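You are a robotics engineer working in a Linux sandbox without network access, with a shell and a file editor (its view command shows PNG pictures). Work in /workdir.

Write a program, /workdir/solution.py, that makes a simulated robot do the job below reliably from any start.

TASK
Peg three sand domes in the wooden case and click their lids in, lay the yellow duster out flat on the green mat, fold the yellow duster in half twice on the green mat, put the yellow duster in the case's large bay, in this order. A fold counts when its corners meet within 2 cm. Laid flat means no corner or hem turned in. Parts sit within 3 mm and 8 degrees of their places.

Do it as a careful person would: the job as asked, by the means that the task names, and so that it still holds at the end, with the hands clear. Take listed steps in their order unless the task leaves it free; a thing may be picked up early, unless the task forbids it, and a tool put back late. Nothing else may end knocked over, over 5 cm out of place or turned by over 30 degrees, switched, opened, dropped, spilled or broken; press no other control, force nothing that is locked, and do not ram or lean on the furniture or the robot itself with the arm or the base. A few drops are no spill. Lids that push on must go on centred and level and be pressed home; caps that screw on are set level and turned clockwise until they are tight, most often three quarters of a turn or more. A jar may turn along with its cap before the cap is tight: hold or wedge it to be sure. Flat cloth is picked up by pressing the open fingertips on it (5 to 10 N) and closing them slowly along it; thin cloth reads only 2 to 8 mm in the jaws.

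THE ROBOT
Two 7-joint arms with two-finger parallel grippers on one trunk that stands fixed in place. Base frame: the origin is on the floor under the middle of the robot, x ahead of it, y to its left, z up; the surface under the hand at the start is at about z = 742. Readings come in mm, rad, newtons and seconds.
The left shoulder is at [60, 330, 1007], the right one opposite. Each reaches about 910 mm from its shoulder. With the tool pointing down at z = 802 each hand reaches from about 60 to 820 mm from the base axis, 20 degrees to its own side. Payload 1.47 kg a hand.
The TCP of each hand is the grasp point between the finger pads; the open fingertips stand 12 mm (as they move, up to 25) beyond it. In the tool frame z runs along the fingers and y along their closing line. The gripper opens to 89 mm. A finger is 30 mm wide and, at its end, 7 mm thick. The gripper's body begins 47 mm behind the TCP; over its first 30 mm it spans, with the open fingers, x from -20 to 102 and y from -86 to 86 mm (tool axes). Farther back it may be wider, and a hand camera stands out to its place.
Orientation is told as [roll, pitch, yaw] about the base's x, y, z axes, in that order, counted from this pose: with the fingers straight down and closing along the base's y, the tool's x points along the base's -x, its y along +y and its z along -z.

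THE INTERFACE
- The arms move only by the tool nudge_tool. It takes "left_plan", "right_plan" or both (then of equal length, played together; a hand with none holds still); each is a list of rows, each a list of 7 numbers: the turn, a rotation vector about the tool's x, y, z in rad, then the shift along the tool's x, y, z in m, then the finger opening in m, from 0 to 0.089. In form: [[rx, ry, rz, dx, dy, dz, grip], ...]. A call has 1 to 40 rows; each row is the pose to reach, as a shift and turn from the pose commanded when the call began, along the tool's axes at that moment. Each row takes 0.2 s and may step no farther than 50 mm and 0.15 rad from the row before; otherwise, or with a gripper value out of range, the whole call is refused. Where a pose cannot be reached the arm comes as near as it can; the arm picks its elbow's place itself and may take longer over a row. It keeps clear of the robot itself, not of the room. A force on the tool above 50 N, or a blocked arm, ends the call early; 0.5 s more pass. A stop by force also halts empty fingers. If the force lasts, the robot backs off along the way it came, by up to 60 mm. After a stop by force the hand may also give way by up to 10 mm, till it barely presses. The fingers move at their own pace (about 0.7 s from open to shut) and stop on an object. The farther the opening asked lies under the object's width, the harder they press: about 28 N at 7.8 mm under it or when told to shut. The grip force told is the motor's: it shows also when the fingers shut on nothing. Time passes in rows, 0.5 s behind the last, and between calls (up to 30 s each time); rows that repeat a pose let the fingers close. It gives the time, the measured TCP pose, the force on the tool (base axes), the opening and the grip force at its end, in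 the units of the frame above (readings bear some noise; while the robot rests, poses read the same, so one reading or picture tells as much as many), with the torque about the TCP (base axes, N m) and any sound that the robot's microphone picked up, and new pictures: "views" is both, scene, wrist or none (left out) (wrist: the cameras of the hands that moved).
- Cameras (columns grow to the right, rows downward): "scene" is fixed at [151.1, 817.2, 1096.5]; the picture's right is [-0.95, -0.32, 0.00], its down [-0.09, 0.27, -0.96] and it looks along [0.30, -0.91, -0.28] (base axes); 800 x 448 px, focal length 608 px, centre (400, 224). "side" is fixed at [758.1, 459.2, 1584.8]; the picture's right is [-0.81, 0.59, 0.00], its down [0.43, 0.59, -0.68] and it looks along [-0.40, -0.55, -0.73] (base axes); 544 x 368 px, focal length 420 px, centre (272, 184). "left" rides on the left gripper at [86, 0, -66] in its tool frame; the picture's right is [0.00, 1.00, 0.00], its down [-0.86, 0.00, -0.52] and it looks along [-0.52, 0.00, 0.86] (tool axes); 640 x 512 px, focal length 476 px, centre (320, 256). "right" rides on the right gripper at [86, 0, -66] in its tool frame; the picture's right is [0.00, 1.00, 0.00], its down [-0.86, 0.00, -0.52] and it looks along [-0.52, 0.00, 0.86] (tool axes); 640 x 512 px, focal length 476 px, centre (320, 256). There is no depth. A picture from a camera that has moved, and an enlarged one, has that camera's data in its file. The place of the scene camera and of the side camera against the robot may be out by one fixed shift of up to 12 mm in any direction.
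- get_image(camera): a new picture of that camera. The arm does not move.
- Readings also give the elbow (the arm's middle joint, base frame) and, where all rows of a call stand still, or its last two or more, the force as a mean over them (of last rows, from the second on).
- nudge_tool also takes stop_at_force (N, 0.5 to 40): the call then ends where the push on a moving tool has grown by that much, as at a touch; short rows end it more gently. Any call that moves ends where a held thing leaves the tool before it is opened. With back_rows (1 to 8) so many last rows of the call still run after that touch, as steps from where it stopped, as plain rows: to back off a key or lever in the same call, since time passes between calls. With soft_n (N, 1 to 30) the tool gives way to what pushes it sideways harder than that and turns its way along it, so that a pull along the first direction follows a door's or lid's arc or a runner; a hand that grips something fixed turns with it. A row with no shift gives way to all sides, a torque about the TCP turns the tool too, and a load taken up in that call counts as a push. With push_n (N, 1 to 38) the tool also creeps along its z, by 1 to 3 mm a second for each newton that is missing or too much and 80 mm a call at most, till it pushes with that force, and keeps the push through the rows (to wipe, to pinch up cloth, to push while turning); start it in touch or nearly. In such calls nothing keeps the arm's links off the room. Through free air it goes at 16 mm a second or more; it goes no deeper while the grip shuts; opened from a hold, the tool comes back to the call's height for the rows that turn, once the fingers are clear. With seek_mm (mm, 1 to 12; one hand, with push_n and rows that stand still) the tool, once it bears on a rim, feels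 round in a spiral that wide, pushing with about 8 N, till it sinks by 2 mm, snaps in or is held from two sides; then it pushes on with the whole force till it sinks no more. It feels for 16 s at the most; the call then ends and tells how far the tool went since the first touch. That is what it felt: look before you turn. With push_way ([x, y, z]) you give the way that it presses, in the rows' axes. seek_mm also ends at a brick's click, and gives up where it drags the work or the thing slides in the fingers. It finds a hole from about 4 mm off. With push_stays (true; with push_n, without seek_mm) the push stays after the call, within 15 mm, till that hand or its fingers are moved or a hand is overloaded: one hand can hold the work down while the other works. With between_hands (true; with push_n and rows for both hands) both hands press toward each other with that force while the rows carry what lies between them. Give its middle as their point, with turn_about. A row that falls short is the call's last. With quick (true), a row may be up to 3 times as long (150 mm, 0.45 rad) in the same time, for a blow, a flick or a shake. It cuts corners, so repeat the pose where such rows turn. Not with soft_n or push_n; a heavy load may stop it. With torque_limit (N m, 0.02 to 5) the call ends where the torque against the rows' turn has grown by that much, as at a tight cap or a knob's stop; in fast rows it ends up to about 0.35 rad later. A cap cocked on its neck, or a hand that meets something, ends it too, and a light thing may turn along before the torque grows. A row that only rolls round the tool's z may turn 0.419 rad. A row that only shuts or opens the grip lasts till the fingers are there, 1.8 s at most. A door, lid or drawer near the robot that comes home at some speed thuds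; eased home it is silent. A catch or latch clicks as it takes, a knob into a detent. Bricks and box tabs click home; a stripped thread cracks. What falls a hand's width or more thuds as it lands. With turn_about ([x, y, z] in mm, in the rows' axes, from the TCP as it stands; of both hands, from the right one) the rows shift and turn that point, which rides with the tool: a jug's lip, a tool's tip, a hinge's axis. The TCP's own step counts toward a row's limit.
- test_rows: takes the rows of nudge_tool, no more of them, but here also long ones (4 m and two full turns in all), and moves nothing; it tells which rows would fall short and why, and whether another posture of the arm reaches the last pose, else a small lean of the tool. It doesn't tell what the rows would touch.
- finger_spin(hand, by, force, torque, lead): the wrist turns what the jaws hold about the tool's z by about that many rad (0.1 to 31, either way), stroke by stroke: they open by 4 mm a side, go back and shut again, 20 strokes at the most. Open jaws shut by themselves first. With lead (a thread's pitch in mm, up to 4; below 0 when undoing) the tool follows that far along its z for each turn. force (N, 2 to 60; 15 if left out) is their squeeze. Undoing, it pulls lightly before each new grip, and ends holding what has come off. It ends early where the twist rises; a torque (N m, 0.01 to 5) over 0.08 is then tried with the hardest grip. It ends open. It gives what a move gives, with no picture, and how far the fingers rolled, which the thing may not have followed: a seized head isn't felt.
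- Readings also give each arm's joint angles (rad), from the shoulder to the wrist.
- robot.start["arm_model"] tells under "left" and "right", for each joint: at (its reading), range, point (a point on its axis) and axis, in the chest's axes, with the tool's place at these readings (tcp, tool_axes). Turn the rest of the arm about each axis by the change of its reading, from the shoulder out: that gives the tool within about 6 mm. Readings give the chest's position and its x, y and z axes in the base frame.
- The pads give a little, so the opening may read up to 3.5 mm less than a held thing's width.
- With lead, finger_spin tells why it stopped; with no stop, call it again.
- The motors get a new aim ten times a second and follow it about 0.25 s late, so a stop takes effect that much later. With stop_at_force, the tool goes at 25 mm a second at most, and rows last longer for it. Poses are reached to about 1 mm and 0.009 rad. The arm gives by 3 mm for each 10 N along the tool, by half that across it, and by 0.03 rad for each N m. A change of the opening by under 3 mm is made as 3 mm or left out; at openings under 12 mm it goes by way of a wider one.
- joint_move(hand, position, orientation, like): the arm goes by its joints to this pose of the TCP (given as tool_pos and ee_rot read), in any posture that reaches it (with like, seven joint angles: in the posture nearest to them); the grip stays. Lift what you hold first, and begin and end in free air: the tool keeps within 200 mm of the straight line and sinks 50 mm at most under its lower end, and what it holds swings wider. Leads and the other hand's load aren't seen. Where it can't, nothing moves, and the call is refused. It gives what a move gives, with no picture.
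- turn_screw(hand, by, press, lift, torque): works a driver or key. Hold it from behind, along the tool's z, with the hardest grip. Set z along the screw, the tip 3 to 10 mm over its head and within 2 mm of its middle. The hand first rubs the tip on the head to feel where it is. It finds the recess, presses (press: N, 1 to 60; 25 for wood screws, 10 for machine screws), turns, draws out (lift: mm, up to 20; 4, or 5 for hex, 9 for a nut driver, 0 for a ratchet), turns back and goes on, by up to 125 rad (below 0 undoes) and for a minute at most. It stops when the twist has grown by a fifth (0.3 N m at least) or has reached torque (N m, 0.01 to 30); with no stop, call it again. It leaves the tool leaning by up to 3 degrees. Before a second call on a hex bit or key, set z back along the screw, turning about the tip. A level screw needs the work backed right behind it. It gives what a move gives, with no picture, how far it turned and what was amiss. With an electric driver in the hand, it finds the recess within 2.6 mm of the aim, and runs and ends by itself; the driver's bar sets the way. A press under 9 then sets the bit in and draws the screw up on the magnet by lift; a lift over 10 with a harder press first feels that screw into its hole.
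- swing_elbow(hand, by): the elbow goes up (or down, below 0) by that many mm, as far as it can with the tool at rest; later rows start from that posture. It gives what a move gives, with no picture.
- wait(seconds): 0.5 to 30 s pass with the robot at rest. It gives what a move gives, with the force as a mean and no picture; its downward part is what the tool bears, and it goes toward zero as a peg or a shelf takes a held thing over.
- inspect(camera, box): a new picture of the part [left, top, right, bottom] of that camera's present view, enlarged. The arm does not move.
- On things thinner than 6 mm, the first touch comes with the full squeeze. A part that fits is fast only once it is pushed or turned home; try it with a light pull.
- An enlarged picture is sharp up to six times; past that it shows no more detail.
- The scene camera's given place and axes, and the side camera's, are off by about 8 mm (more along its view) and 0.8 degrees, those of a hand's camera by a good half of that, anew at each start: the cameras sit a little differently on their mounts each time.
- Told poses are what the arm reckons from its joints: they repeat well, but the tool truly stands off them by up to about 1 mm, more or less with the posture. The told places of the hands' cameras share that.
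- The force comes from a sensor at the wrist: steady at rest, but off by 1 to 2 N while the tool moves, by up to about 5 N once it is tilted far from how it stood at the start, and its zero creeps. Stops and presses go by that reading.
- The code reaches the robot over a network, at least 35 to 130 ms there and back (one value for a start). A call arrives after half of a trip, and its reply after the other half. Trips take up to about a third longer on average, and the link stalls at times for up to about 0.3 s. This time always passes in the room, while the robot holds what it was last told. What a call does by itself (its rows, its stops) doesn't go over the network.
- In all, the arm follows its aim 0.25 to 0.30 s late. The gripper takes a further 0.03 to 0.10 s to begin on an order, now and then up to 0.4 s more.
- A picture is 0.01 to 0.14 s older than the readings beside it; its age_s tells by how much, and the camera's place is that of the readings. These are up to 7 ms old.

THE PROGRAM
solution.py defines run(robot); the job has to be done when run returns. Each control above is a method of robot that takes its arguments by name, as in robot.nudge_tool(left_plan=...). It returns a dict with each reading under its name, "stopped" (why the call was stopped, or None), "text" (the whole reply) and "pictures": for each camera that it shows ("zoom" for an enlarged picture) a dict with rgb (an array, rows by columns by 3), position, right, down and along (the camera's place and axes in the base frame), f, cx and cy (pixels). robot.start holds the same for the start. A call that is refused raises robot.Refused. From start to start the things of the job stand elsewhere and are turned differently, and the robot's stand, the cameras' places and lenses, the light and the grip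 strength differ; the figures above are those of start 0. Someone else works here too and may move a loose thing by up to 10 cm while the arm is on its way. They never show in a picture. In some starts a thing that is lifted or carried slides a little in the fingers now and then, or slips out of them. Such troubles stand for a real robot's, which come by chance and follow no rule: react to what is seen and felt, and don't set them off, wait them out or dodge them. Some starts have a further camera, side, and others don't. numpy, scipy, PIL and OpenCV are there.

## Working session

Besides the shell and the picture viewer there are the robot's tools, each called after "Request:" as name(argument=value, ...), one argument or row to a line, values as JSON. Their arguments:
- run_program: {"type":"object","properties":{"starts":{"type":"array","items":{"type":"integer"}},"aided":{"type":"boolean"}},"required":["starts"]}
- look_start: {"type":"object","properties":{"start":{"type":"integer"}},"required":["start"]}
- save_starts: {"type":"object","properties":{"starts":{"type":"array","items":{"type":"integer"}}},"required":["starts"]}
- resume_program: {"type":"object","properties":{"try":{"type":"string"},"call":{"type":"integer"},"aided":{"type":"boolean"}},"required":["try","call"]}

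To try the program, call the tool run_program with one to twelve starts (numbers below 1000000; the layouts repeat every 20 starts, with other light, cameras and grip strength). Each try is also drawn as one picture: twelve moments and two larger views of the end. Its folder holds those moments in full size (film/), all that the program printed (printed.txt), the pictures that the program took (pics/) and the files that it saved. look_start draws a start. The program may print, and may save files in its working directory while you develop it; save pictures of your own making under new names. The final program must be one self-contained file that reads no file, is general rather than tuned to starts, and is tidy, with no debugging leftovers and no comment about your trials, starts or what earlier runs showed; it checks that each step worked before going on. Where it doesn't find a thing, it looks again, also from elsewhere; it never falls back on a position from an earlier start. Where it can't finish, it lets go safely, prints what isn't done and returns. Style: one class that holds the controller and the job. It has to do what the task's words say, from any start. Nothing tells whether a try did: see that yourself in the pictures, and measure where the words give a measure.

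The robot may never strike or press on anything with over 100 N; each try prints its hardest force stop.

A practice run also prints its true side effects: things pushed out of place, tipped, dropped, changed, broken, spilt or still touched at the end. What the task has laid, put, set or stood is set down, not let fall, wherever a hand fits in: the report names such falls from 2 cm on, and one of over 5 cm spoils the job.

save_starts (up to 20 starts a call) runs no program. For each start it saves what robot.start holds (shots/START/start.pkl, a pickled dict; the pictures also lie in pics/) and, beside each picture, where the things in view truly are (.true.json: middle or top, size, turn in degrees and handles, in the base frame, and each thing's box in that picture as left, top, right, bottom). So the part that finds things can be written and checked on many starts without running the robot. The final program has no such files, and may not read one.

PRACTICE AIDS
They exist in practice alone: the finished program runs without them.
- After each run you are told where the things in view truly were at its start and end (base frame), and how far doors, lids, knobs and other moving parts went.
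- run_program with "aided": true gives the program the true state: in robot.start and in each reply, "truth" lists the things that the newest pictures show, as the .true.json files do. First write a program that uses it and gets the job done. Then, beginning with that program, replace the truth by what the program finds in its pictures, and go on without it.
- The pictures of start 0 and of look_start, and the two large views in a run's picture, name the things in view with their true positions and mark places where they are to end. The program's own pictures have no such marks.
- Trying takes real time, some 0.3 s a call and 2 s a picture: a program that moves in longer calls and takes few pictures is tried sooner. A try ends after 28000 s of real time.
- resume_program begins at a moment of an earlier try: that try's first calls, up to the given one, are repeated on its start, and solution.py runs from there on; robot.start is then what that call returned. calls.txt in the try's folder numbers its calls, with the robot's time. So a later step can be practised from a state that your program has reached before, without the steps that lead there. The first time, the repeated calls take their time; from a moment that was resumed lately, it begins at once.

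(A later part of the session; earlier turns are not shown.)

```bash
cd /workdir; cat src/e_fold.py; cat src/x_full.py src/x_res.py src/x_run.py src/z_debug.py
```

```text
    # ------------------------------------------------------------------ the duster: folding and stowing

    @staticmethod
    def corner_of(outline, guess, onward, outward, within=(55, 55)):
        """The corner of an outline near guess that points these two ways; None if it has none there."""
        points = (outline - guess) @ np.stack([onward, outward], 1)
        points = points[(abs(points) < within).all(1)]
        if len(points) < 15:
            return None
        back = points[points.sum(1).argmax()] - points
        edges = [points[(back[:, 1 - k] > 10) & (back[:, 1 - k] < 38) & (back[:, k] < 9), k] for k in (0, 1)]
        return guess + np.percentile(edges[0], 80) * onward + np.percentile(edges[1], 80) * outward if min(map(len, edges)) > 3 else None

    def outline_seen(self, hand, name=None):
        """Where a hand's camera sees the duster border on the mat, taking it to lie flat."""
        pic = self.picture(hand, name)
        mask = self.duster_mask(pic)
        if mask is None:
            return np.zeros((0, 2))
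        red, _, _ = self.tints(pic)
        beside_mat = cv2.dilate(((red < 0.15) & (mask == 0)).astype(np.uint8), np.ones((9, 9), np.uint8))
        pixels = np.concatenate(cv2.findContours(mask, cv2.RETR_EXTERNAL, cv2.CHAIN_APPROX_NONE)[0])[:, 0]
        pixels = pixels[(pixels > 1).all(1) & (pixels < np.array(mask.shape[::-1]) - 2).all(1) & (beside_mat[pixels[:, 1], pixels[:, 0]] > 0)]
        return on_plane(pic, pixels, TABLE + 2)[:, :2]

    def hem_of(self, square, way, leftward=(-1, 1)):
        """The side of the duster that faces this way, with each hand's corner of it."""
        k = int(np.argmax((square.corners + np.roll(square.corners, -1, 0)) @ way))
        ends = np.roll(square.corners, -k, 0)[:2]
        inward = perp(unit(ends[1] - ends[0]))
        hem = SimpleNamespace(inward=inward, across=perp(inward) * np.sign(perp(inward) @ leftward),
                              length=square.sides[1 - k % 2::2].mean(), corners={})
        for h, end in zip(HANDS, sorted(ends, key=lambda end: -end @ hem.across)):
            corner = self.corner_of(square.line, end, -inward, SIGN[h] * hem.across)
            hem.corners[h] = end if corner is None else corner
        hem.breadth = norm(hem.corners['left'] - hem.corners['right'])
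        return hem

    def pose_at(self, hand, point, attitude, opening=0):
        """The pose, or array of poses, with the holding end of the fingertips at point, and no part of them lower."""
        axes, end = axes_of(attitude), self.end[hand]
        rise = PAD / 2 * (abs(axes[..., 2, :1]) + end * axes[..., 2, :1]) + (opening / 2 + 7) * abs(axes[..., 2, 1:2])
        return SimpleNamespace(place=point - axes @ [end * PAD / 2, 0, tip_length(opening)] + UP * rise, attitude=attitude)

    def facing(self, hand, place, way, bias=0.0):
        """The yaw that turns the fingertips' holding ends this way, or the nearest that the wrist allows."""
        easy = self.easy_yaw(hand, place)
        return easy + np.clip(bias + wrap(bearing(-self.end[hand] * way) - easy - bias), -2.75, 2.75)

    def astride(self, hand, corner, into, depth, opening, bias, lean=0.0):
        """The pose with a fingertip on either side of a corner that leans most nearly so far into it."""
        yaw, leans = self.facing(hand, corner, into, bias), np.linspace(lean, -0.68, 17) - 0.08 * (not lean)
        attitudes = np.c_[np.full(17, yaw), np.outer(leans, -self.end[hand] * heading(yaw))]
        points = at(corner + into * depth, TABLE) + np.outer((leans > 0) * PAD * np.cos(leans), at(into, 0))
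        places = self.pose_at(hand, points, attitudes, opening).place
        lack = self.misfit(hand, places, attitudes)
        k = np.argmin(lack + np.arange(17))
        self.log('astride', hand, np.round(attitudes[k], 2), round(lack[k]))  #dbg
        if lack[k] > 12:
            raise Trouble('a corner is out of reach')
        return SimpleNamespace(place=places[k], attitude=attitudes[k])

    def leanings(self, hand, points, yaw, lean, level=False):
        """The attitudes nearest to a lean in which a hand passes through points, their costs, and the arm at
        each point. Level, both fingertips stay at one height."""
        leans = np.outer(np.arange(-16, 17) * 0.05, heading(yaw)) if level else LEANS[::2]
        attitudes = np.c_[np.full(len(leans), yaw), leans]
        poses = self.pose_at(hand, np.tile(points, (len(attitudes), 1)), np.repeat(attitudes, len(points), 0))
        lack = self.misfit(hand, poses.place, poses.attitude).reshape(len(attitudes), -1).max(1)
        cost = ((leans - lean) ** 2).sum(1) + lack / 15 + 3 * (lack > 15)
        best = np.argsort(cost)[:150]
        return attitudes[best], cost[best], [self.arm(hand, poses.place[best * len(points) + k], attitudes[best]).balls for k in range(len(points))]

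    def stance(self, points, yaws, lean=0.0, level=False):
        """The poses in which both hands pass through their points, leaning apart as nearly so much as they can,
        clear of each other and the room."""
        across = unit((points['left'][-1] - points['right'][-1])[:2])
        (left, left_cost, left_arms), (right, right_cost, right_arms) = (
            self.leanings(h, points[h], yaws[h], -SIGN[h] * across * lean, level) for h in HANDS)
        gap = np.min(list(map(self.gaps_between, left_arms, right_arms)), 0)
        cost = left_cost[:, None] + right_cost + np.maximum(18 - gap, 0) / 20 + 3 * (gap < 0)
        i, k = np.unravel_index(cost.argmin(), cost.shape)
        self.log('stance cost %.2f gap %.0f' % (cost[i, k], gap[i, k]), np.round([left[i], right[k]], 2).tolist())  #dbg
        if cost[i, k] > 3:
            raise Trouble('the duster is out of reach')
        return {h: [self.pose_at(h, point, attitude) for point in points[h]] for h, attitude in zip(HANDS, (left[i], right[k]))}

    @staticmethod
    def abreast(corners, inward, inset, stations):
        """Both hands' points, inset from two corners, at stations given as (how far inward, how high)."""
        across = unit(corners['left'] - corners['right'])
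        return {h: np.array([at(corners[h] - SIGN[h] * across * inset + inward * u, z) for u, z in stations]) for h in HANDS}

    def carry_cloth(self, ways, **options):
        self.play({h: [(pose.place, pose.attitude, None) for pose in way] for h, way in ways.items()}, **options)
        if not all(self.holds(h) for h in ways):
            raise Trouble('the duster slipped')

    def first_fold(self, square):
        """Hangs the duster by its left hem, lays its lower half out to the right and brings that hem back over it,
        aiming at the corners that the hands see there."""
        hem, held, inset, self.end = self.hem_of(square, np.array([0, 1.0])), 16, 50, dict.fromkeys(HANDS, 0)
        spots = {h: self.spot(hem.corners[h] + hem.inward * held - SIGN[h] * hem.across * 30, bearing(hem.inward),
                              -SIGN[h] * hem.across, neat=True) for h in HANDS}
        inward, across = np.array([0, -1.0]), np.array([-1.0, 0])
        origin = np.array([self.near_x + 35, self.left_y - 45])
        start = {'left': origin, 'right': origin - across * hem.breadth}
        half, hang = hem.length / 2, TABLE + hem.length - 60

        def stance(corners, inward, stations, level=False, inset=inset):
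            yaws = {h: self.easy_yaw(h, corners[h]) + wrap(bearing(inward) - self.easy_yaw(h, corners[h])) for h in HANDS}
            return self.stance(self.abreast(corners, inward, inset, stations), yaws, level=level)

        taking = stance(hem.corners, hem.inward, [(held, TABLE)], True, 30)
        legs = [stance(start, inward, stations) for stations in (
            [(-10, hang - 120), (-75, hang + 12)], [(-75, hang + 2), (20, hang - 16), (80, hang - 32)],
            [(145, hang - 75), (half + 30, TABLE + half - 50), (half - 30, TABLE + 0.58 * half)], [(held + 60, TABLE + 48)])]
        if self.mode['film']: self.true_corners('before')  #dbg
        self.pinch(spots, {h: [self.pose_at(h, at(spots[h].xy, TABLE), taking[h][0].attitude, spots[h].opening)]
                           + [leg[h][-1] for leg in legs] for h in HANDS}, tries=1)
        for _ in range(2):
            for leg, hold in zip(legs, (3, 0, 0, 1)):
                self.carry_cloth(leg, step=30, hold=hold)
            outlines = {h: self.outline_seen(h, 'corner') for h in HANDS}
            goal = {h: self.corner_of(outlines[h], start[h] + inward * 30, -inward, SIGN[h] * across, (90, 45)) for h in HANDS}
            self.log('corners', np.round(origin), round(hem.breadth), goal)  #dbg
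            self.true_corners('look')  #dbg
            if all(corner is not None for corner in goal.values()):
                line = goal['left'] - goal['right']
                if abs(norm(line) - hem.breadth) < 14 and abs(line @ inward) < 25 and (goal['left'] - origin) @ inward < 85:
                    break
            self.log('RELAY')  #dbg
        else:
            raise Trouble('the lower corners do not lie out')
        inward, inset = perp(unit(line)), inset + (norm(line) - hem.breadth) / 2
        self.carry_cloth(stance(goal, inward, [(held + 4, TABLE + 28), (held, TABLE + 23)], True, inset), step=14, hold=1)
        self.say('end', HANDS)  #dbg
        self.true_corners('end')  #dbg
        self.release(spots)
        self.true_corners('released'); self.gaps('released')  #dbg

    def smooth_first_fold(self, size):
        """Irons a corner near which the first fold has left a ruck; gives the outline."""
        for attempt in range(3):
            square = self.folded(self.find_duster('fold1'), size, 'fold1')
            if not len(square.rucks):
                return square
            hem = self.hem_of(square, np.array([0, 1.0]))
            side = min(HANDS, key=lambda h: np.median(norm(square.rucks - hem.corners[h])))
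            self.log('RUCKS', side, np.round(np.percentile(square.rucks - hem.corners[side], (10, 50, 90), 0)).tolist())  #dbg
            if attempt < 2:
                away = hem.corners[side] - np.median(square.rucks, 0)
                self.iron('right', hem.corners[side], unit(away) + 0.5 * (SIGN[side] * hem.across - hem.inward), 0.025, 76)
        return square

    def take_corners(self, hem, legs, depths, turn=0.0, lean=0.0):
        """Squeezes all layers of a hem's corners up between the fingers, one hand after the other, standing so that
        they can follow these legs and turn outward by so much."""
        into = {h: unit(hem.inward - SIGN[h] * hem.across) for h in HANDS}

        def astride(h, corner, depth):
            return self.astride(h, corner, into[h], depth, min(2 * depth + 26, 88), -SIGN[h] * turn / 2, lean * (h == 'left'))

        self.travel({'right': self.rest_pose('right')}, 860)
        for h, least in zip(HANDS, depths):
            corner = hem.corners[h]
            for depth in least + np.array([0, 4, 8]):
                way, opening = [astride(h, corner, depth)], min(2 * depth + 26, 88)
                if h == 'left':
                    way.append(self.making_way(h, corner + into[h] * (depth + 14 + 20 * lean) - hem.across * 10, way[0].attitude[0],
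                                               astride('right', hem.corners['right'], depths[1])))
                self.hover({h: opening}, {h: way + [leg[h][-1] for leg in legs]}, 35)
                seen = self.corner_of(self.outline_seen(h, 'astride'), corner, -hem.inward, SIGN[h] * hem.across, (40, 40))
                self.log('corner', h, depth, opening, np.round(corner), None if seen is None else np.round(seen))  #dbg
                if seen is not None:
                    for pose in way:
                        pose.place = pose.place + at(seen - corner, 0)
                    corner = seen
                self.gather({h: way[0]}, {h: opening}, {h: at(into[h], 0) * self.mode['drift']}, 8)
                self.true_corners('pinched'); self.zoom(h, self.fingertip(h), 50, 'pinched')  #dbg
                if self.read(h, 'width') > 1.6:
                    break
                self.log('MISS astride', h, self.read(h, 'width'))  #dbg
            else:
                raise Trouble('a corner was missed')
            if way[1:]:
                self.carry_cloth({h: way[1:]})

    def making_way(self, hand, xy, yaw, pose):
        """How a hand that holds the duster just over xy leans away, to leave the other hand room at pose."""
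        point, other = at(xy, TABLE + 20), HANDS[hand == 'left']
        attitudes, costs, (arms,) = self.leanings(hand, point[None], yaw, unit(pose.place[:2] - xy) * 0.3)
        gaps = self.gaps_between(arms, self.arm(other, pose.place[None], pose.attitude[None]).balls)[:, 0]
        k = np.argmin(costs + np.maximum(24 - gaps, 0) / 30)
        self.log('way', np.round(attitudes[k], 2), round(gaps[k]))  #dbg
        return self.pose_at(hand, point, attitudes[k])

    def set_free(self, hands, hem, stroke):
        """Opens hands, draws them outward over their corners by stroke, and lifts them."""
        self.say('end', hands)  #dbg
        self.true_corners('end')  #dbg
        if self.mode['film']: [self.zoom(h, self.fingertip(h), 60, 'end') for h in hands]; self.peek(self.fingertip(hands[0]), 90, 'end')  #dbg
        self.play({h: [(self.place[h] + UP * 13 * abs(axes_of(self.attitude[h])[2, 1]), None, 26)] for h in hands}, hold=3)
        if self.mode['film']: self.true_corners('open')  #dbg
        ways = {h: [self.place[h] + at((SIGN[h] * hem.across - self.mode['onward'] * hem.inward) * stroke, z) for z in (0, 45)] for h in hands}
        for k, step in enumerate((12, 25)):
            self.play({h: [(*self.free_pose(h, ways[h][k], self.attitude[h]), None)] for h in hands}, step=step)
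        self.true_corners('freed'); self.gaps('freed')  #dbg

    def second_fold(self, square):
        """Lifts the near end over onto the far one, aiming at the corners that the left hand sees there. The hands
        lean apart and turn outward by half a turn, so that the corners point onward again."""
        hem, far = (self.hem_of(square, np.array([way, 0.0])) for way in (-1, 1))
        held, slack, self.end = self.mode['held'], 0.0, {'left': -1, 'right': 1}
        half, arm = hem.length / 2, hem.length / 2 - held
        route = [(-half - 0.8 * arm, 0.45 * arm, 36, 0.2, 0.45), (-half - 0.35 * arm, 0.8 * arm, 40, 0.45, 0.7),
                 (-half + 0.15 * arm, 0.85 * arm, 45, 0.7, 0.9), (-58, 0.5 * arm, 48, 1, 0.9), (-held, 18, 44, 1, 0.9)]

        def stance(u, height, inset, turned, lean):
            points = self.abreast(far.corners, hem.inward, inset + slack, [(u, TABLE + height)])
            points = {h: p - at(far.across, 0) * self.mode['aside'] * turned for h, p in points.items()}
            yaws = {h: self.facing(h, points[h][0], heading(bearing(hem.inward) + SIGN[h] * np.pi * (turned - 0.25)),
                                   SIGN[h] * np.pi * (turned - 0.5)) for h in HANDS}
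            return self.stance(points, yaws, lean)
< truncated lines 226-237 >
...ss * inset, TABLE + z)
            self.carry_cloth({'right': [self.pose_at('right', point, self.attitude['right'])]}, step=12, hold=1)
            self.true_corners('back %d' % inset)  #dbg
        self.set_free(['right'], far, 35)

    def find_again(self, hem, outline):
        """Moves a hem's corners to where an outline shows them; one that it does not show moves with the other."""
        seen = {h: self.corner_of(outline, hem.corners[h], -hem.inward, SIGN[h] * hem.across, (45, 35)) for h in HANDS}
        shifts = {h: seen[h] - hem.corners[h] for h in HANDS if seen[h] is not None}
        self.log('far', {h: np.round(c).tolist() for h, c in hem.corners.items()}, {h: np.round(s).tolist() for h, s in shifts.items()})  #dbg
        for h in HANDS:
            hem.corners[h] = hem.corners[h] + shifts.get(h, sum(shifts.values()))

    def press_on(self, hand, points, yaws, opening, cant=0.0):
        """Presses a hand's fingertips on the folded duster at the first point; gives its poses at all."""
        self.end = {hand: 0}
        way = [self.pose_at(hand, point, self.leanings(hand, point[None], yaw, 0.0, True)[0][0] + cant, opening)
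               for point, yaw in zip(points, yaws)]
        self.hover({hand: opening}, {hand: way}, 50)
        self.play({hand: [(way[0].place + UP * 12, way[0].attitude, None)]}, step=20)
        self.press([hand], 4)
        self.say('press', [hand])  #dbg
        return way

    def slide(self, square):
        """Slides the folded duster to the side of the large bay."""
        inward, goal = self.hem_of(square, np.array([-1.0, 0])).inward, placed([BAY_OFFSET, -CASE_HALF[1] - 138], self.case)
        far = self.shoulder['left'][0] + np.sqrt(max(675 ** 2 - (self.shoulder['left'][1] - goal[1] - SIDE / 4) ** 2, 0))
        goal[0] = max(min(goal[0], far - SIDE / 4), self.near_x + 65)
        turn, easy = wrap(self.case[2] - bearing(inward)), self.easy_yaw('right', goal)
        yaw = easy + wrap(bearing(inward) - easy, np.pi / 2)
        start, end = self.press_on('right', [at(xy, TABLE) for xy in (square.centre, goal)], (yaw, yaw + turn), 80)
        self.play({'right': [(self.place['right'] + end.place - start.place, end.attitude, None)]}, step=11, hold=1, push_n=4)
        self.say('slid', ['right'])  #dbg
        self.lift(['right'], 50)

    def iron(self, hand, corner, out, cant, length=62):
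        """Flattens a corner that has been pinched: of two fingertips on the duster, the inner one holds it down while
        the outer one, higher by the cant, strokes out to the corner."""
        out, easy, floor = unit(out), self.easy_yaw(hand, corner), min(self.ground(corner - unit(out) * 60, 0), CASE_FLOOR)
        self.press_on(hand, [at(corner - out * (length + 14), floor)], [easy + wrap(bearing(perp(out)) - easy, np.pi)], 12, np.r_[0, out * cant])
        self.work_fingers({hand: 12 + length}, {hand: at(out, 0) * length / 2}, 4)
        self.say('ironed', [hand])  #dbg
        self.lift([hand], 45)
        self.true_corners('ironed'); self.gaps('ironed'); self.zoom(hand, at(corner, TABLE), 55, 'ironed')  #dbg

    def iron_corners(self, square, hand, sides):
        """Irons these corners of the twice folded duster's far side."""
        hem = self.hem_of(square, np.array([1.0, 0]))
        for side in sides:
            self.iron(hand, hem.corners[side], SIGN[side] * hem.across - hem.inward, self.mode['cant'])

    def stow(self, square):
        """Takes the folded duster by both ends of its open side and draws it over the rim into the large bay."""
        ahead = heading(self.case[2])
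        hem, held, inset = self.hem_of(square, perp(ahead), ahead), 30, 43
        self.end = dict.fromkeys(HANDS, -1)
        bay = SimpleNamespace(inward=-perp(ahead), across=ahead, corners={
            h: placed([BAY_OFFSET + SIGN[h] * hem.breadth / 2, hem.length / 2 + 2], self.case) for h in HANDS})

        def stance(side, stations):
            points = self.abreast(side.corners, side.inward, inset, stations)
            return self.stance(points, {h: self.facing(h, points[h][-1], side.inward - SIGN[h] * side.across) for h in HANDS}, 0.2)

        height = TABLE + self.mode['height']
        legs = [stance(hem, [(held - 6, TABLE + 45)]), stance(bay, [(hem.length + 45, height)]), stance(bay, [(held + 55, height)]),
                stance(bay, [(held + 12, CASE_FLOOR + 36), (held, CASE_FLOOR + 18)])]
        self.true_corners('before')  #dbg
        self.take_corners(hem, legs, (27, 27))
        for leg in legs:
            self.carry_cloth(leg, step=14)
            self.say('leg', HANDS); self.true_corners('leg'); self.gaps('leg'); self.peek((self.fingertip('right') + self.fingertip('left')) / 2 - [0, 40, 20], 130, 'leg')  #dbg
        self.set_free(HANDS, bay, 8)

    def folded(self, shape, size, name):
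        """The outline of the folded duster, if it has this size (along x, along y); layers that do not meet would
        make it larger."""
        square = shape and self.square_of(shape)
        if square is None:
            raise Trouble('the duster is not folded square')
        along_x = int(abs(unit(square.corners[1] - square.corners[0])[0]) < 0.7)
        over = np.array([square.sides[along_x::2], square.sides[1 - along_x::2]]) - np.array(size)[:, None]
        self.log('FOLDED', name, np.round(size), 'over', np.round(over).tolist(), 'wavy', round(square.wavy), 'blunt', np.round(square.blunt).tolist(), 'skew', round(square.skew), 'rucks', len(square.rucks)); self.gaps(name)  #dbg
        if name in ('fold1', 'fold2', 'bay', 'bay0'): [self.zoom(HANDS[name[:3] != 'bay'], at(c, TABLE), 45, 'z' + name) for c in square.corners if norm(np.array(self.thing('yellow duster')['own_corners'])[:, :2] - c).min() < 40]  #dbg
        if over.max() > 35 or over.min() < -35 or square.wavy > 35:
            raise Trouble("the duster's corners do not meet")
        return square

    def duster_in_bay(self, size, name='bay'):
        middle = placed([BAY_OFFSET, 0], self.case)
        self.travel({'left': (*self.view_pose('left', at(middle, TABLE), 400, -1.5 * np.pi), 89), 'right': self.rest_pose('right')}, 860)
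        pic = self.picture('left', name)
        self.case = self.refine_box(pic, CASE_HALF, CASE_TOP, self.case)
        square = self.folded(self.duster_shape(pic, CASE_FLOOR + 6), size, name)
        self.log('in bay', np.round(abs(local(square.line, self.case) - [BAY_OFFSET, 0]).max(0)))  #dbg
        if abs(local(square.line, self.case) - [BAY_OFFSET, 0]).max() > BAY_HALF + 3:
            raise Trouble('the duster hangs over the rim of the bay')
        return square

    def put_duster_away(self):
        """Lays the duster flat, folds it twice and stows it; where a step goes wrong, it begins anew."""
        for _ in range(self.mode['attempts']):
            try:
                square = self.flatten(self.hints)
                self.hints = [(unit([way, 1]), 0.7) for way in (-0.8, 0.8)]
                self.log('FLAT')  #dbg
                size = DUSTER[::1 if self.hem_of(square, np.array([0, 1.0])).breadth < SIDE else -1]
                self.first_fold(square)
                self.second_fold(self.smooth_first_fold(size / [1, 2]))
                self.look_over()
                self.slide(self.folded(self.find_duster('raw'), size / 2, 'raw'))
                self.iron_corners(self.folded(self.find_duster('slid'), size / 2, 'slid'), 'right', HANDS)
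                self.stow(self.folded(self.find_duster('fold2'), size / 2, 'fold2'))
                self.iron_corners(self.duster_in_bay(size / 2, 'bay0'), 'left', ['left'])
                self.duster_in_bay(size / 2)
                return True
            except Trouble as trouble:
                self.log('TROUBLE!', trouble)  #dbg
                self.let_go()
        return False


    MODE = dict(parts=12, film=False, rounds=45, over=2, attempts=1, cant=0.05, hang=25, limit=640)
    hints = []

    def test(self):
        self.mode = dict(self.MODE)
        self.survey()
        self.look_over()
        pick = int(abs(self.mounts['left'][0]) * 1000)
        while self.reply['t'] < self.mode['limit'] - 150:
            pick += 1
            self.mode.update(cant=(0.05, 0.09)[pick % 2])
            self.log('MODE', self.mode)
            self.log('DONE', self.put_duster_away())
        self.travel({h: self.rest_pose(h) for h in HANDS}, 860)

    MODE = dict(state='046_start104', film=False, cant=0.05, held=27, depths=(23, 18), lean=0.0, drift=0.25, aside=-12, back=((48, 28), (40, 28), (32, 26), (24, 20)), onward=0.25, height=65)

    def test(self):
        self.mode = dict(self.MODE)
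        self.setup(self.mode['state'])
        for h in HANDS: self.picture(h)
        shape = self.find_duster('fold1'); square = self.square_of(shape); self.gaps('fold1')
        size = DUSTER[::1 if self.hem_of(square, np.array([0, 1.0])).breadth < SIDE else -1]
        self.second_fold(square)
        self.iron_corners(self.folded(self.find_duster('raw'), size / 2, 'raw'), 'right', ['left'])
        self.folded(self.find_duster('fold2'), size / 2, 'fold2')


def run(robot):
    import traceback, io, contextlib
    if 'arm_model' not in robot.start:
        print('no model', list(robot.start)); robot.start['arm_model'] = Job.MODEL
    job = Job(robot)
    with open('log.txt', 'w') as f, contextlib.redirect_stdout(f):
        try:
            job.test()
        except Exception:
            print(traceback.format_exc())
    print('real %.0f' % (time.time() - job.t0))
    def log(self, *a, **k):
        print('%6.1f' % self.reply["t"], *a, flush=True, **k)
    def notes(self):
        return [l[:100] for l in self.reply['text'].split('\n') if not l.startswith(('hardest', 'left_', 'right_', 'chest', 't:', 'truth', 'stops so', 'hardest', 'left joints', 'right joints', 'stopped in'))]
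    def say(self, tag, hands):
        self.log(tag, ' | '.join('%s %s o%s F%s w%s ff%s' % (h[0], self.read(h, 'tool_pos').tolist(), np.round(self.attitude[h], 2).tolist(), self.read(h, 'wrist_force').tolist(), self.read(h, 'width'), self.read(h, 'finger_force')) for h in hands), *self.notes())
    def watch(self):
        r = self.reply
        if r['t'] > self.mode.get('limit', 1e9): raise KeyError('time limit')
        with open('track.txt', 'a') as f:
            f.write(json.dumps({k: (np.asarray(v).tolist() if k != 'text' else [l for l in v.split('\n') if not l.startswith(('left_', 'right_', 'chest', 't:', 'truth'))]) for k, v in r.items() if k not in ('pictures', 'truth')}) + '\n')
        if r['stopped'] and 'as much as was asked' not in r['stopped']: self.log('STOPPED', r['stopped'], self.notes())
    def keep(self, pic, name):
        self.shots += 1
        name = 'p%02d_%s' % (self.shots, name)
        Image.fromarray(np.asarray(pic['rgb'])).save(name + '.png')
        d = {k: np.asarray(v).tolist() for k, v in pic.items() if k not in ('rgb', 'soft')}; d['truth'] = self.truth; d['t'] = self.reply['t']
        if name.endswith('_right'): self.log('PIC', name)
        json.dump(d, open(name + '.json', 'w'))
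    def thing(self, name):
        found = [t for t in self.truth or [] if t['name'] == name]
        return found[0] if found else None
    def cloth_truth(self):
        d = self.thing('yellow duster')
        if d:
            c = np.array(d['own_corners'])
            self.log('  TRUE corners', np.round(c).astype(int).tolist(), 'open', d['lies_open'], 'top', d['top_z'], 'dist', [int(norm(c[i] - c[j])) for i, j in ((0, 1), (1, 2), (2, 3), (3, 0), (0, 2), (1, 3))])


    def tell(self, tag, part):
        near = [t for t in self.truth or [] if t['name'].endswith(part.solid.kind)]
        t = min(near, key=lambda t: norm(t['centre'] - part.centre)) if near else None
        self.log(tag, part.solid.kind, np.round(part.centre, 1), 'tilt %.1f az %.2f match %.2f score %.0f' % (np.degrees(part.tilt), bearing(part.axis), part.match, part.score), 'true %s %s' % (t['centre'], t['tilt']) if t and tag[:3] in ('top', 'bot') else '')

    def show(self, name):
        shape = self.find_duster(name); q = self.square_of(shape)
        self.log('SHAPE', name, 'area', round(shape.area), q and ('sides', np.round(q.sides).tolist(), 'wavy', round(q.wavy), 'blunt', np.round(q.blunt).tolist(), 'skew', round(q.skew)))
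        return q

    def setup(self, name):
        s = self.STATES[name]
        self.mounts = dict(zip(HANDS, np.array(s['cal']).reshape(2, 6)))
        self.mat, self.near_x, self.case = np.array(s['mat']), s['near'], np.array(s['case'])
        self.wall, self.left_y = self.mat[1] - 30, self.case[1] - 170

    def peek(self, aim, half, name, camera='scene'):
        if not hasattr(self, 'fixed'):
            self.fixed = {k: np.array(v) for k, v in self.robot.get_image(camera=camera)['pictures'][camera].items() if k in ('position', 'right', 'down', 'along', 'f', 'cx', 'cy')}
        c = project(self.fixed, aim); size = np.array([1.5, 1]) * half * self.fixed['f'] / norm(aim - self.fixed['position'])
        c = np.clip(c, size, np.array([800, 448]) - size)
        told = self.robot.inspect(camera=camera, box=[int(v) for v in (*(c - size), *(c + size))])['pictures']['zoom']
        self.shots += 1
        Image.fromarray(np.asarray(told['rgb'])).save('p%02d_%s.png' % (self.shots, name))

    def true_corners(self, tag, name=None):
        self.picture('right', name)
        if name: self.picture('left', name)
        c = np.array(self.thing('yellow duster')['own_corners'])
        self.log('  TRUE', tag, np.round(c - UP * TABLE).astype(int).tolist())
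        return c

    def gaps(self, tag):
        d = self.thing('yellow duster')
        if d:
            c = np.array(d['own_corners']); dist = norm(c[:, None] - c)
            self.log('GAPS', tag, np.round(c - [*c[:, :2].mean(0), TABLE]).astype(int).tolist(), 'near', np.round(np.sort(dist, 1)[:, 1]).tolist(), 'max %.0f' % dist.max())

    def fold_test(self, square, stage=0):
        if stage < 1:
            self.first_fold(square)
            square = self.show('fold1'); self.gaps('fold1')
        if stage < 2:
            self.second_fold(square)
        elif stage < 3:
            self.smooth(self.hem_of(square, np.array([1.0, 0])), 'left', TABLE)
        square = self.show('fold2'); self.gaps('fold2')
        self.zoom('right', at(square.centre, TABLE), 110, 'zoom2')
        if self.mode['one']:
            self.stow_by_one(square)
        else:
            self.slide(square, np.array([self.near_x + 90, self.left_y - 85]))
            square = self.show('slid'); self.gaps('slid')
            self.stow(square)
        self.travel({'left': (*self.view_pose('left', at(self.case[:2] + [37, 0], TABLE), 400, -1.5 * np.pi), 89), 'right': self.rest_pose('right')}, 860)
        self.picture('left', 'bay'); self.gaps('bay')

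    def brief(self, s):
        return s and 'cost %.2f gap %.0f %s' % (s.cost, s.gap, [np.round(a, 2).tolist() for a in s.attitudes.values()])
```

```bash
cd /workdir; sed -n 240,284p src/e_cloth.py; echo -------; sed -n 222,242p src/e_fold.py
```

```text
    def plan_pair(self, spots, lay=None):
        """Chooses how two hands stand on their spots so that both can follow the whole lay; None if they cannot."""
        held = {h: spots[h].shut for h in HANDS}
        near = norm(held['left'] - held['right'])
        choices = {}
        for h in HANDS:
            choices[h] = []
            for pose in self.pinch_poses(h, spots[h]):
                way = [pose]
                for part, span in enumerate((near, max(near, lay.longest - 8)) if lay else ()):
                    way += self.pair_way(h, pose.attitude[0], self.stations(held, lay, span)[part], span)
                if max(p.lack for p in way) < 15:
                    choices[h].append((pose.cost + np.mean([p.cost for p in way]), way))
        best = None
        for (left_cost, left), (right_cost, right) in itertools.product(*choices.values()):
            gap = min(self.arms_gap(a, b) for a, b in zip(left, right))
            cost = left_cost + right_cost + max(20 - gap, 0) / 20
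            if gap > -2 and (best is None or cost < best.cost):
                best = SimpleNamespace(cost=cost, gap=gap, spots=spots, lay=lay, ways={'left': left, 'right': right})
        return best

    def lay_by_two(self, plan, slack=1.0):
        """Pinches, hangs the duster taut between the hands and drags it down onto its place."""
        spots, lay = plan.spots, plan.lay
        self.log('plan cost %.2f gap %.0f' % (plan.cost, plan.gap))  #dbg
        self.pinch(spots, plan.ways)
        yaws = {h: plan.ways[h][0].attitude[0] for h in HANDS}
        held = {h: self.fingertip(h)[:2] for h in HANDS}
        span = norm(held['left'] - held['right']) - slack

        def follow(stations, **options):
            self.carry_cloth({h: self.pair_way(h, yaws[h], stations, span) for h in HANDS}, **options)

        up = self.stations(held, lay, max(span, lay.longest - 40))[0]
        follow(up, step=40, hold=1)
        self.say('up', HANDS)  #dbg
        if lay.longest > span:
            slack, span = span, lay.longest
            follow(up[-1:], stop_at_force=2.5)
            self.say('taut from %.0f to %.0f' % (slack, norm(self.fingertip('left') - self.fingertip('right'))), HANDS)  #dbg
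            span = max(slack, norm(self.fingertip('left') - self.fingertip('right')) - 8)
        down = self.stations(held, lay, span)[1]
        self.mind_elbow('right', [(pose.place, pose.attitude) for pose in self.pair_way('right', yaws['right'], down, span)])
        follow(down[:1], hold=2)
-------
            points = {h: p - at(far.across, 0) * self.mode['aside'] * turned for h, p in points.items()}
            yaws = {h: self.facing(h, points[h][0], heading(bearing(hem.inward) + SIGN[h] * np.pi * (turned - 0.25)),
                                   SIGN[h] * np.pi * (turned - 0.5)) for h in HANDS}
            return self.stance(points, yaws, lean)

        self.take_corners(hem, [stance(*station) for station in route], self.mode['depths'], np.pi, self.mode['lean'])
        for station in route:
            if station is route[-1]:
                self.find_again(far, self.outline_seen('left', 'corner'))
            self.carry_cloth(stance(*station), step=25, hold=1)
            pull = (self.read('right', 'wrist_force') - self.read('left', 'wrist_force'))[:2] @ hem.across / 2
            self.log('pull', round(pull, 1), round(slack, 1), [float(self.read(h, 'width')) for h in HANDS])  #dbg
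            slack += 0.6 * max(pull - 2.5, 0)
        self.set_free(['left'], far, 45)
        for inset, z in self.mode['back']:
            point = at(far.corners['right'] + far.inward * held + far.across * inset, TABLE + z)
            self.carry_cloth({'right': [self.pose_at('right', point, self.attitude['right'])]}, step=12, hold=1)
            self.true_corners('back %d' % inset)  #dbg
        self.set_free(['right'], far, 35)

    def find_again(self, hem, outline):
```

```bash
cd /workdir; cat src/c_vision.py src/d_0survey.py
```

```text
    # ------------------------------------------------------------------ pictures

    def picture(self, hand, name=None, box=None):
        """A picture of a hand's camera, or an enlarged part of it, with the camera's true place."""
        if box is None:
            reply = self.robot.get_image(camera=hand)
            self.truth = reply.get('truth', self.truth)  #dbg
            told = reply['pictures'][hand]
        else:
            told = self.robot.inspect(camera=hand, box=box)['pictures']['zoom']
        pic = {k: np.array(told[k], float) for k in ('position', 'right', 'down', 'along', 'f')}
        pic.update(rgb=np.asarray(told['rgb']), cx=told['cx'] - 0.5, cy=told['cy'] - 0.5, hand=hand)
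        if box is None:
            self.lenses[hand] = pic['f'], pic['cx'], pic['cy'], *pic['rgb'].shape[1::-1]
        pic = self.mounted(pic, self.mounts[hand])
        if name: self.keep(pic, name + '_' + hand)  #dbg
        return pic

    def zoom(self, hand, aim, half, name=None):
        """An enlarged picture of all that lies within half of aim."""
        f, cx, cy, width, height = self.lenses[hand]
        x, y, z = (aim - self.read(hand, 'tool_pos')) @ self.tool_axes(hand) - CAMERA
        down, along = -x * np.cos(CAMERA_TILT) - z * np.sin(CAMERA_TILT), z * np.cos(CAMERA_TILT) - x * np.sin(CAMERA_TILT)
        size = np.minimum(np.array([1.25, 1]) * half * f / along, [width / 2, height / 2])
        middle = np.clip([cx + f * y / along, cy + f * down / along], size, [width, height] - size)
        return self.picture(hand, name, [int(v) for v in (*(middle - size), *(middle + size))])

    @staticmethod
    def mounted(pic, error):
        """The picture with its camera shifted (mm) and turned (mrad) along the camera's own axes."""
        axes = np.stack([pic['right'], pic['down'], pic['along']], 1)
        right, down, along = (axes @ Rotation.from_rotvec(error[3:] / 1000).as_matrix()).T
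        return dict(pic, position=pic['position'] + axes @ error[:3], right=right, down=down, along=along)

    @staticmethod
    def tints(pic, blur=1.0):
        """How much redder and bluer than the mat each pixel is, and its log brightness against the mat's."""
        log = np.log(cv2.GaussianBlur(pic['rgb'].astype(np.float32), (0, 0), blur) + 3)
        red, blue = log[..., 0] - log[..., 1], log[..., 2] - log[..., 1]
        lit = log[..., 1] > np.log(35)
        mat = lit & (red < np.percentile(red[lit], 4) + 0.12)
        return red - np.median(red[mat]), blue - np.median(blue[mat]), log[..., 1] - np.median(log[..., 1][mat])

    def duster_mask(self, pic):
        red, blue, _ = self.tints(pic)
        yellow = ((blue < -0.33) & (red > 0.25) & (red < 0.62 - 0.08 * blue)).astype(np.uint8)
        count, labels = cv2.connectedComponents(cv2.morphologyEx(yellow, cv2.MORPH_OPEN, np.ones((6, 6), np.uint8)))
        deep = np.bincount(labels[(blue < -0.65) & (labels > 0)], minlength=count)
        if deep.max() < 300:
            return None
        mask = (labels == deep.argmax()).astype(np.uint8)
        rim = yellow | ((blue < -0.08) & (red > 0.42) & (red < 0.6))
        for _ in range(7):
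            mask = cv2.dilate(mask, np.ones((3, 3), np.uint8)) & rim
        return cv2.morphologyEx(mask, cv2.MORPH_CLOSE, np.ones((3, 3), np.uint8))

    def duster_shape(self, pic, z=TABLE + 2):
        """The duster's outline seen from above, in steps of 2 mm anticlockwise, with its tips."""
        mask = self.duster_mask(pic)
        if mask is None:
            return None
        pixels = max(cv2.findContours(mask, cv2.RETR_EXTERNAL, cv2.CHAIN_APPROX_NONE)[0], key=cv2.contourArea)[:, 0]
        points = on_plane(pic, pixels, z)[:, :2]
        points = sum(np.roll(points, k, 0) for k in (-1, 0, 1)) / 3
        area = cv2.contourArea(points.astype(np.float32), True)
        ring = np.r_[points, points[:1]][::1 if area > 0 else -1]
        run = np.r_[0, np.cumsum(norm(np.diff(ring, axis=0)))]
        line = np.stack([np.interp(np.arange(0, run[-1] - 1, 2.0), run, ring[:, k]) for k in (0, 1)], 1)
        cut = ~self.in_view(pic, pixels)
        return SimpleNamespace(line=line, area=abs(area), centre=line.mean(0), tips=self.tips(line),
                               cut=points[cut].mean(0) if cut.sum() > 3 else None, rucks=self.rucks(pic, mask, z))

    @staticmethod
    def rucks(pic, mask, z):
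        """The places well within the duster's outline where its shading shows a ridge or the edge of a layer."""
        scale = pic['f'] * -pic['along'][2] / (pic['position'][2] - z)
        shade = cv2.GaussianBlur(np.log(pic['rgb'][..., :2].astype(np.float32).mean(2) + 3), (0, 0), 1.6 * scale)
        slope = np.hypot(cv2.Sobel(shade, -1, 1, 0), cv2.Sobel(shade, -1, 0, 1)) / 8 * scale
        steep = (slope > max(0.026, 6 * np.median(slope[mask > 0]))) & (cv2.distanceTransform(mask, cv2.DIST_L2, 5) > 17 * scale)
        return on_plane(pic, np.argwhere(steep & (steep.sum() > 20 * scale ** 2))[:, ::-1], z)[:, :2]

    @staticmethod
    def in_view(pic, pixels):
        """Which pixels of a hand camera lie clear of the picture's border and of the open fingers."""
        height, width = pic['rgb'].shape[:2]
        u, v = pixels[..., 0], pixels[..., 1]
        x, y = abs(u - pic['cx']) / pic['f'], (v - pic['cy']) / pic['f']
        return (u > 1) & (v > 1) & (u < width - 2) & (v < height - 2) & ~((y > 0.225) & (x > np.maximum(0.46 - 0.35 * (y - 0.225), 0.39)))

    @staticmethod
    def tips(line):
        """The outline's sharp bends, each with its two straight edges and how well it passes for a real corner."""
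        count = len(line)
        before, after = np.roll(line, 14, 0) - line, np.roll(line, -14, 0) - line
        angles = np.arctan2(cross(after, before), (before * after).sum(1)) % (2 * np.pi)
        least = np.min([np.roll(angles, k) for k in range(-8, 9)], 0)
        found = []
        for i in np.flatnonzero((angles < 2.4) & (angles <= least)):
            edges = []
            for way in (1, -1):
                points = line[(i + way * np.arange(3, min(170, count // 2))) % count]
                n = 8
                while n < len(points) and abs(cross(points[:n] - points[0], unit(points[n] - points[0]))).max() < 2.5 + 0.02 * n:
                    n += 1
                near = points[:max(8, min(n - 4, 35))]
                along = np.linalg.svd(near - near.mean(0))[2][0]
                edges.append(SimpleNamespace(through=near.mean(0), length=2.0 * n + 4, points=points,
                                             along=along * np.sign(along @ (near[-1] - near[0]))))
            a, b = edges
            angle = np.arctan2(cross(a.along, b.along), a.along @ b.along) % (2 * np.pi)
            corner = line[i]
            if abs(angle - np.pi / 2) < 0.7:
                corner = a.through + a.along * cross(b.through - a.through, b.along) / cross(a.along, b.along)
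            blunt = norm(line - corner).min()
            real = (np.exp(-((angle - np.pi / 2) / 0.22) ** 2 - (max(blunt - 3, 0) / 4) ** 2)
                    * min(1, min(a.length, b.length) / 60))
            found.append(SimpleNamespace(index=i, point=line[i], corner=corner, angle=angles[i], edges=edges, real=real,
                                         blunt=blunt, inward=unit(unit(before[i]) + unit(after[i]))))
        return found

    def square_of(self, shape):
        """The four-sided figure that the outline follows: its corners, and how far the outline leaves it."""
        corners = cv2.boxPoints(cv2.minAreaRect(shape.line.astype(np.float32))).astype(float)
        corners = corners[::1 if cross(corners[1] - corners[0], corners[2] - corners[1]) > 0 else -1]
        for _ in range(2):
            along = unit(np.roll(corners, -1, 0) - corners)
            inside = cross(along, shape.line[:, None] - corners)
            sides = []
            for k in range(4):
                points = shape.line[abs(inside).argmin(1) == k]
                if len(points) < 20:
                    return None
                x = cv2.fitLine(points.astype(np.float32), cv2.DIST_HUBER, 0, 0.01, 0.01)[:, 0].astype(float)
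                sides.append((x[2:], x[:2]))
            if any(abs(cross(sides[k - 1][1], sides[k][1])) < 0.5 for k in range(4)):
                return None
            corners = np.array([p + u * cross(q - p, v) / cross(u, v) for (p, u), (q, v) in zip(sides, np.roll(sides, 1, 0))])
        inside = cross(unit(np.roll(corners, -1, 0) - corners), shape.line[:, None] - corners)
        return SimpleNamespace(line=shape.line, rucks=shape.rucks, corners=corners, centre=corners.mean(0),
                               sides=norm(np.roll(corners, -1, 0) - corners),
                               wavy=abs(inside).min(1).max(), blunt=norm(shape.line[:, None] - corners).min(0),
                               skew=abs(norm(corners[0] - corners[2]) - norm(corners[1] - corners[3])))


    # ------------------------------------------------------------------ finding the things

    def mat_mask(self, pic):
        red, blue, light = self.tints(pic, 2.0)
        return ((abs(red) < 0.15) & (abs(blue) < 0.15) & (light > -0.8)).astype(np.uint8)

    def grid_pixels(self, pic):
        """Pixels on the lines of the mat's grid."""
        mat = cv2.erode(self.mat_mask(pic), np.ones((11, 11), np.uint8)) > 0
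        smooth = cv2.GaussianBlur(np.log(pic['rgb'].astype(np.float32).mean(2) + 3), (0, 0), 1.5)
        xx, yy, xy = (cv2.Sobel(smooth, -1, *d) for d in ((2, 0), (0, 2), (1, 1)))
        ridge = np.hypot((xx - yy) / 2, xy) - (xx + yy) / 2
        pixels = np.argwhere(mat & (ridge > np.percentile(ridge[mat], 96)))[:, ::-1]
        return pixels[np.linspace(0, len(pixels) - 1, 1500).astype(int)]

    def calibrate(self, pics):
        """Finds how the cameras sit on the hands: all pictures must show one and the same square grid on the mat."""
        pixels = [self.grid_pixels(pic) for pic in pics]

        def on_mat(x):
            errors = dict(zip(HANDS, x[:12].reshape(2, 6)))
            return [on_plane(self.mounted(pic, errors[pic['hand']]), uv, TABLE) for pic, uv in zip(pics, pixels)]

        def off_grid(x):
            return wrap(local(np.concatenate(on_mat(x)), grid + x[12:] * [1, 1, 0.001]), GRID)

        def wave(angle):
            return np.exp(2j * np.pi / GRID * local(first, np.r_[first.mean(0)[:2], angle])).mean(0)

        x = np.zeros(15)
        first = on_mat(x)[0]
        angle = max(np.arange(-0.8, 0.8, 0.01), key=lambda a: abs(wave(a)).sum())
        grid = np.r_[placed(np.angle(wave(angle)) * GRID / 2 / np.pi, np.r_[first.mean(0)[:2], angle]), angle]
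        for gate in (14, 8, 4, 2.5, 2):
            off = abs(off_grid(x))
            on_line = (off < gate) & (off[:, ::-1] > gate)
            x = least_squares(lambda x: np.r_[off_grid(x)[on_line] / 2, x[:12] / np.tile(np.repeat([3, 5], 3), 2)], x,
                              loss='soft_l1', max_nfev=5).x
        self.log('CAL', np.round(x, 1).tolist(), np.round(np.median(abs(off_grid(x)).min(1).reshape(-1, 1500), 1), 2))  #dbg
        self.mounts = dict(zip(HANDS, x[:12].reshape(2, 6)))

    def plan_view(self, pic, layers, z, cell):
        """The places of a grid of cells at height z, and layers of a picture at these places (zero where unseen)."""
        middle = on_plane(pic, [pic['cx'], pic['cy']], z)
        steps = np.arange(-0.85, 0.85, cell / norm(middle - pic['position'])) * norm(middle - pic['position'])
        places = middle + np.stack(np.meshgrid(steps, steps, [0], indexing='ij'), -1)[:, :, 0]
        pixels = project(pic, places).astype(np.float32)
        seen = self.in_view(pic, pixels)
        return places, np.stack([cv2.remap(layer.astype(np.float32), pixels, None, cv2.INTER_LINEAR) * seen for layer in layers], -1)

    def mat_corner(self, pics):
        """The near right corner of as much of the mat as the pictures show."""
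        seen = []
        for pic in pics:
            mat = cv2.morphologyEx(self.mat_mask(pic), cv2.MORPH_OPEN, np.ones((15, 15), np.uint8))
            labels = cv2.connectedComponents(mat)[1]
            seen.append(on_plane(pic, np.argwhere(labels == np.bincount(labels[labels > 0]).argmax())[::7, ::-1], TABLE))
        return np.percentile(np.concatenate(seen)[:, :2], 0.02, axis=0)

    def find_box(self, pic, half, top, pattern, turn):
        """The pose of the box whose pattern (weights of wood and of maroon at its own places) fits the picture best,
        and how well it fits. The box is taken to lie beside the case, once that is known."""
        red, blue, _ = self.tints(pic)
        wood = (abs(red - 0.62) < 0.22) & (blue > -0.42)
        places, layers = self.plan_view(pic, [1.0 * wood - self.mat_mask(pic), red > 0.84], top - 4, 4.0)
        if half is BOARD_HALF:
            layers[(abs(local(places, self.case)) < CASE_HALF + 10).all(-1)] = 0
        steps = np.arange(-55, 56) * 4.0
        around, best = np.stack(np.meshgrid(steps, steps, indexing='ij'), -1), (-1, None)
        for angle in np.arange(-turn / 2, turn / 2, 0.06):
            weights = np.stack(pattern(local(around, np.array([0, 0, angle]))), -1).astype(np.float32)
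            scores = sum(cv2.filter2D(layers[..., k], -1, weights[..., k], borderType=cv2.BORDER_CONSTANT) for k in (0, 1))
            score = scores.max() / (abs(weights[..., 0]).sum() + np.maximum(weights[..., 1], 0).sum())
            if score > best[0]:
                best = score, np.r_[places.reshape(-1, 3)[scores.argmax(), :2], angle]
        return self.refine_box(pic, half, top, best[1]), best[0]

    def refine_box(self, pic, half, top, pose):
        """Draws the outline of a box that stands on the mat onto the picture's edges."""
        ways = np.repeat([[1, 0], [0, 1], [-1, 0], [0, -1]], 40, 0)
        points = (ways + ways[:, ::-1] * np.tile(np.linspace(-0.93, 0.93, 40), 4)[:, None]) * half
        mat = self.mat_mask(pic)
        for reach in (4, 3, 2, 1.5, 1, 1):
            xy, out = placed(points, pose), placed(ways, pose) - pose[:2]
            facing = ((pic['position'][:2] - xy) * out).sum(1) > 0
            edge = np.c_[xy, np.where(facing, TABLE, top)]
            along = project(pic, edge + np.cross(UP, np.c_[out, 0 * facing])) - project(pic, edge)
            pixels, normals = project(pic, edge), unit(along) @ [[0, 1], [-1, 0]]
            scale = ((project(pic, edge + np.c_[out, 0 * facing]) - pixels) * normals).sum(1)
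            off, weight = self.nearest_edges(pic, pixels, normals, reach * abs(scale).mean(), 1.0)
            beyond = (pixels + normals * (scale * 9)[:, None]).astype(np.float32)
            weight = weight * self.in_view(pic, pixels) * cv2.remap(mat, beyond[None], None, cv2.INTER_NEAREST)[0]
            rows = np.r_[np.c_[out, cross(xy - pose[:2], out), off / scale] * weight[:, None], np.diag([0.3, 0.3, 30, 0])]
            pose = pose + np.linalg.lstsq(rows[:, :3], rows[:, 3], rcond=None)[0]
        return pose

    def find_case(self, pic):
        def pattern(xy):
            body, near = ((abs(xy) < CASE_HALF + margin).all(-1) for margin in (0, 25))
            bay = (abs(xy - [PEG_OFFSET, 0]) < [PEG_BAY_HALF, BAY_HALF]).all(-1)
            return 1.0 * (body & ~bay) - (near & ~body), 4.0 * bay - 1.0 * (near & ~bay)

        return self.find_box(pic, CASE_HALF, CASE_TOP, pattern, 2 * np.pi)

    def find_board(self, pic):
        def pattern(xy):
            body, near = ((abs(xy) < BOARD_HALF + margin).all(-1) for margin in (0, 30))
            return 2.0 * body - near, 0.0 * body

        return self.find_box(pic, BOARD_HALF, BOARD_TOP, pattern, np.pi)

    def spots_of(self, pic, layer, z, inner, outer, least):
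        """The places on the mat round which a layer is higher at the inner radius than at the outer, on most sides;
        the strongest first."""
        places, view = self.plan_view(pic, [layer, np.ones_like(layer)], z, 1.0)
        view = cv2.GaussianBlur(view, (0, 0), 1.8)
        inside, around = (np.stack([np.roll(view, np.round(r * heading(a)).astype(int), (0, 1)) for a in np.arange(12) * np.pi / 6])
                          for r in (inner, outer))
        steps = np.sort((inside[..., 0] - around[..., 0]) * around[..., 1], 0)
        scores = steps[1:5].mean(0) * (places[..., 0] > self.mat[0] + 8)
        found = []
        while scores.max() > least:
            found.append(places.reshape(-1, 3)[scores.argmax()])
            scores[norm(places - found[-1]) < 1.2 * outer] = 0
        return found

    def free_places(self, pic, room):
        """Places with so much bare mat all round them."""
        places, mat = self.plan_view(pic, [self.mat_mask(pic)], TABLE, 5.0)
        return places[5 * cv2.distanceTransform((mat[..., 0] > 0.5).astype(np.uint8), cv2.DIST_L2, 3) > room]

    def survey(self):
        """Looks at the mat from far and near with both hands, for the cameras' true places and the room to work in."""
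        aims = {'left': at([430, 210], TABLE), 'right': at([490, -200], TABLE)}
        for h in HANDS:
            self.posture(h, *self.view_pose(h, aims[h], 560, -1.5 * np.pi))
        self.shift(HANDS, 0, grip=89)
        pics = [self.picture(h, 'A') for h in HANDS]
        self.mat = self.mat_corner(pics)
        self.case = self.find_case(pics[0])[0]
        self.travel({'left': (*self.view_pose('left', at(self.case[:2] + [0, 230], TABLE), 380, -np.pi), 89),
                     'right': (*self.view_pose('right', at([500, self.case[1] - 500], TABLE), 450, -np.pi), 89)})
        pics += [self.picture(h, 'B') for h in HANDS]
        self.mat = self.mat_corner(pics)
        self.wall = self.mat[1] - 30
        self.near_x = max(self.mat[0] + 25, 330 + 0.5 * max(0, self.wall + 620))
        self.left_y = self.case[1] - 170
        for h, aside in zip(HANDS, (280, -300)):
            free = np.concatenate([self.free_places(pic, 60) for pic in pics if pic['hand'] == h])
            if len(free):
                aims[h] = free[norm(free[:, :2] - [520, self.case[1] + aside]).argmin()]
        for turn in (1.4, -1.4):
            self.travel({h: (*self.view_pose(h, aims[h], far, self.easy_yaw(h, aims[h]) + turn, CAMERA_TILT), 89)
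                         for h, far in zip(HANDS, (190, 240))})
            pics += [self.picture(h, 'C') for h in HANDS]
        self.calibrate(pics)
        self.log('mat', np.round(self.mat), 'near', self.near_x)  #dbg

    def look_over(self, attempt=0):
        """Finds the case and the board from above, and the likely places of loose domes and lids.
        Later attempts look from elsewhere."""
        aside = np.array([0, 90]) + (attempt > 0) * 90 * heading(2.4 * attempt)
        for _ in range(3):
            pose = self.view_pose('left', at(self.case[:2] + aside, TABLE), 540, -1.5 * np.pi)
            self.travel({'left': (*pose, 89), 'right': self.rest_pose('right')}, 860)
            self.tidy_arm('left')
            pic = self.picture('left', 'over')
            case, score = self.find_case(pic)
            if score > 0.6:
                break
            aside = np.array([0, 0]) if aside.any() else self.random.uniform(-150, 150, 2)
            self.case = case if score > 0.35 else self.case
        else:
            raise Trouble('the case is not to be seen')
        self.case = case
        board, score = self.find_board(pic)
        self.board = board if score > 0.45 else None
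        self.free = self.free_places(pic, 50)
        red, blue, light = self.tints(pic)
        pale = (np.clip(blue / 0.35 + 0.85, 0, 1) * (light > 0.1) * (abs(red - 0.48) < 0.23)).astype(np.float32)
        domes = self.spots_of(pic, light + np.maximum(red - 0.4, 0) < -1.15, TABLE + 24, 14, 33, 0.2)
        lids = self.spots_of(pic, cv2.morphologyEx(pale, cv2.MORPH_OPEN, np.ones((3, 3))), TABLE + 10, 3, 11, 0.18)
        pegs = [self.peg(k) for k in range(3)]
        lids = [p for p in lids if all(norm(np.cross(p - d, unit(d - pic['position']))) > 24 for d in domes)
                and all(norm(p - peg) > 17 for peg in pegs)]
        domes = [p for p in domes if all(norm(p - peg) > 30 for peg, has in zip(pegs, self.pegged) if has)]
        self.loose = {'dome': domes, 'lid': lids}
        self.log('OVER case', np.round(self.case, 2).tolist(), 'board', np.round(board, 2).tolist(), {k: [np.round(p[:2]).astype(int).tolist() for p in v] for k, v in self.loose.items()})  #dbg

    def peg(self, k):
        return at(placed([PEG_OFFSET, PEG_ROW[k]], self.case), PEG_TOP)
```

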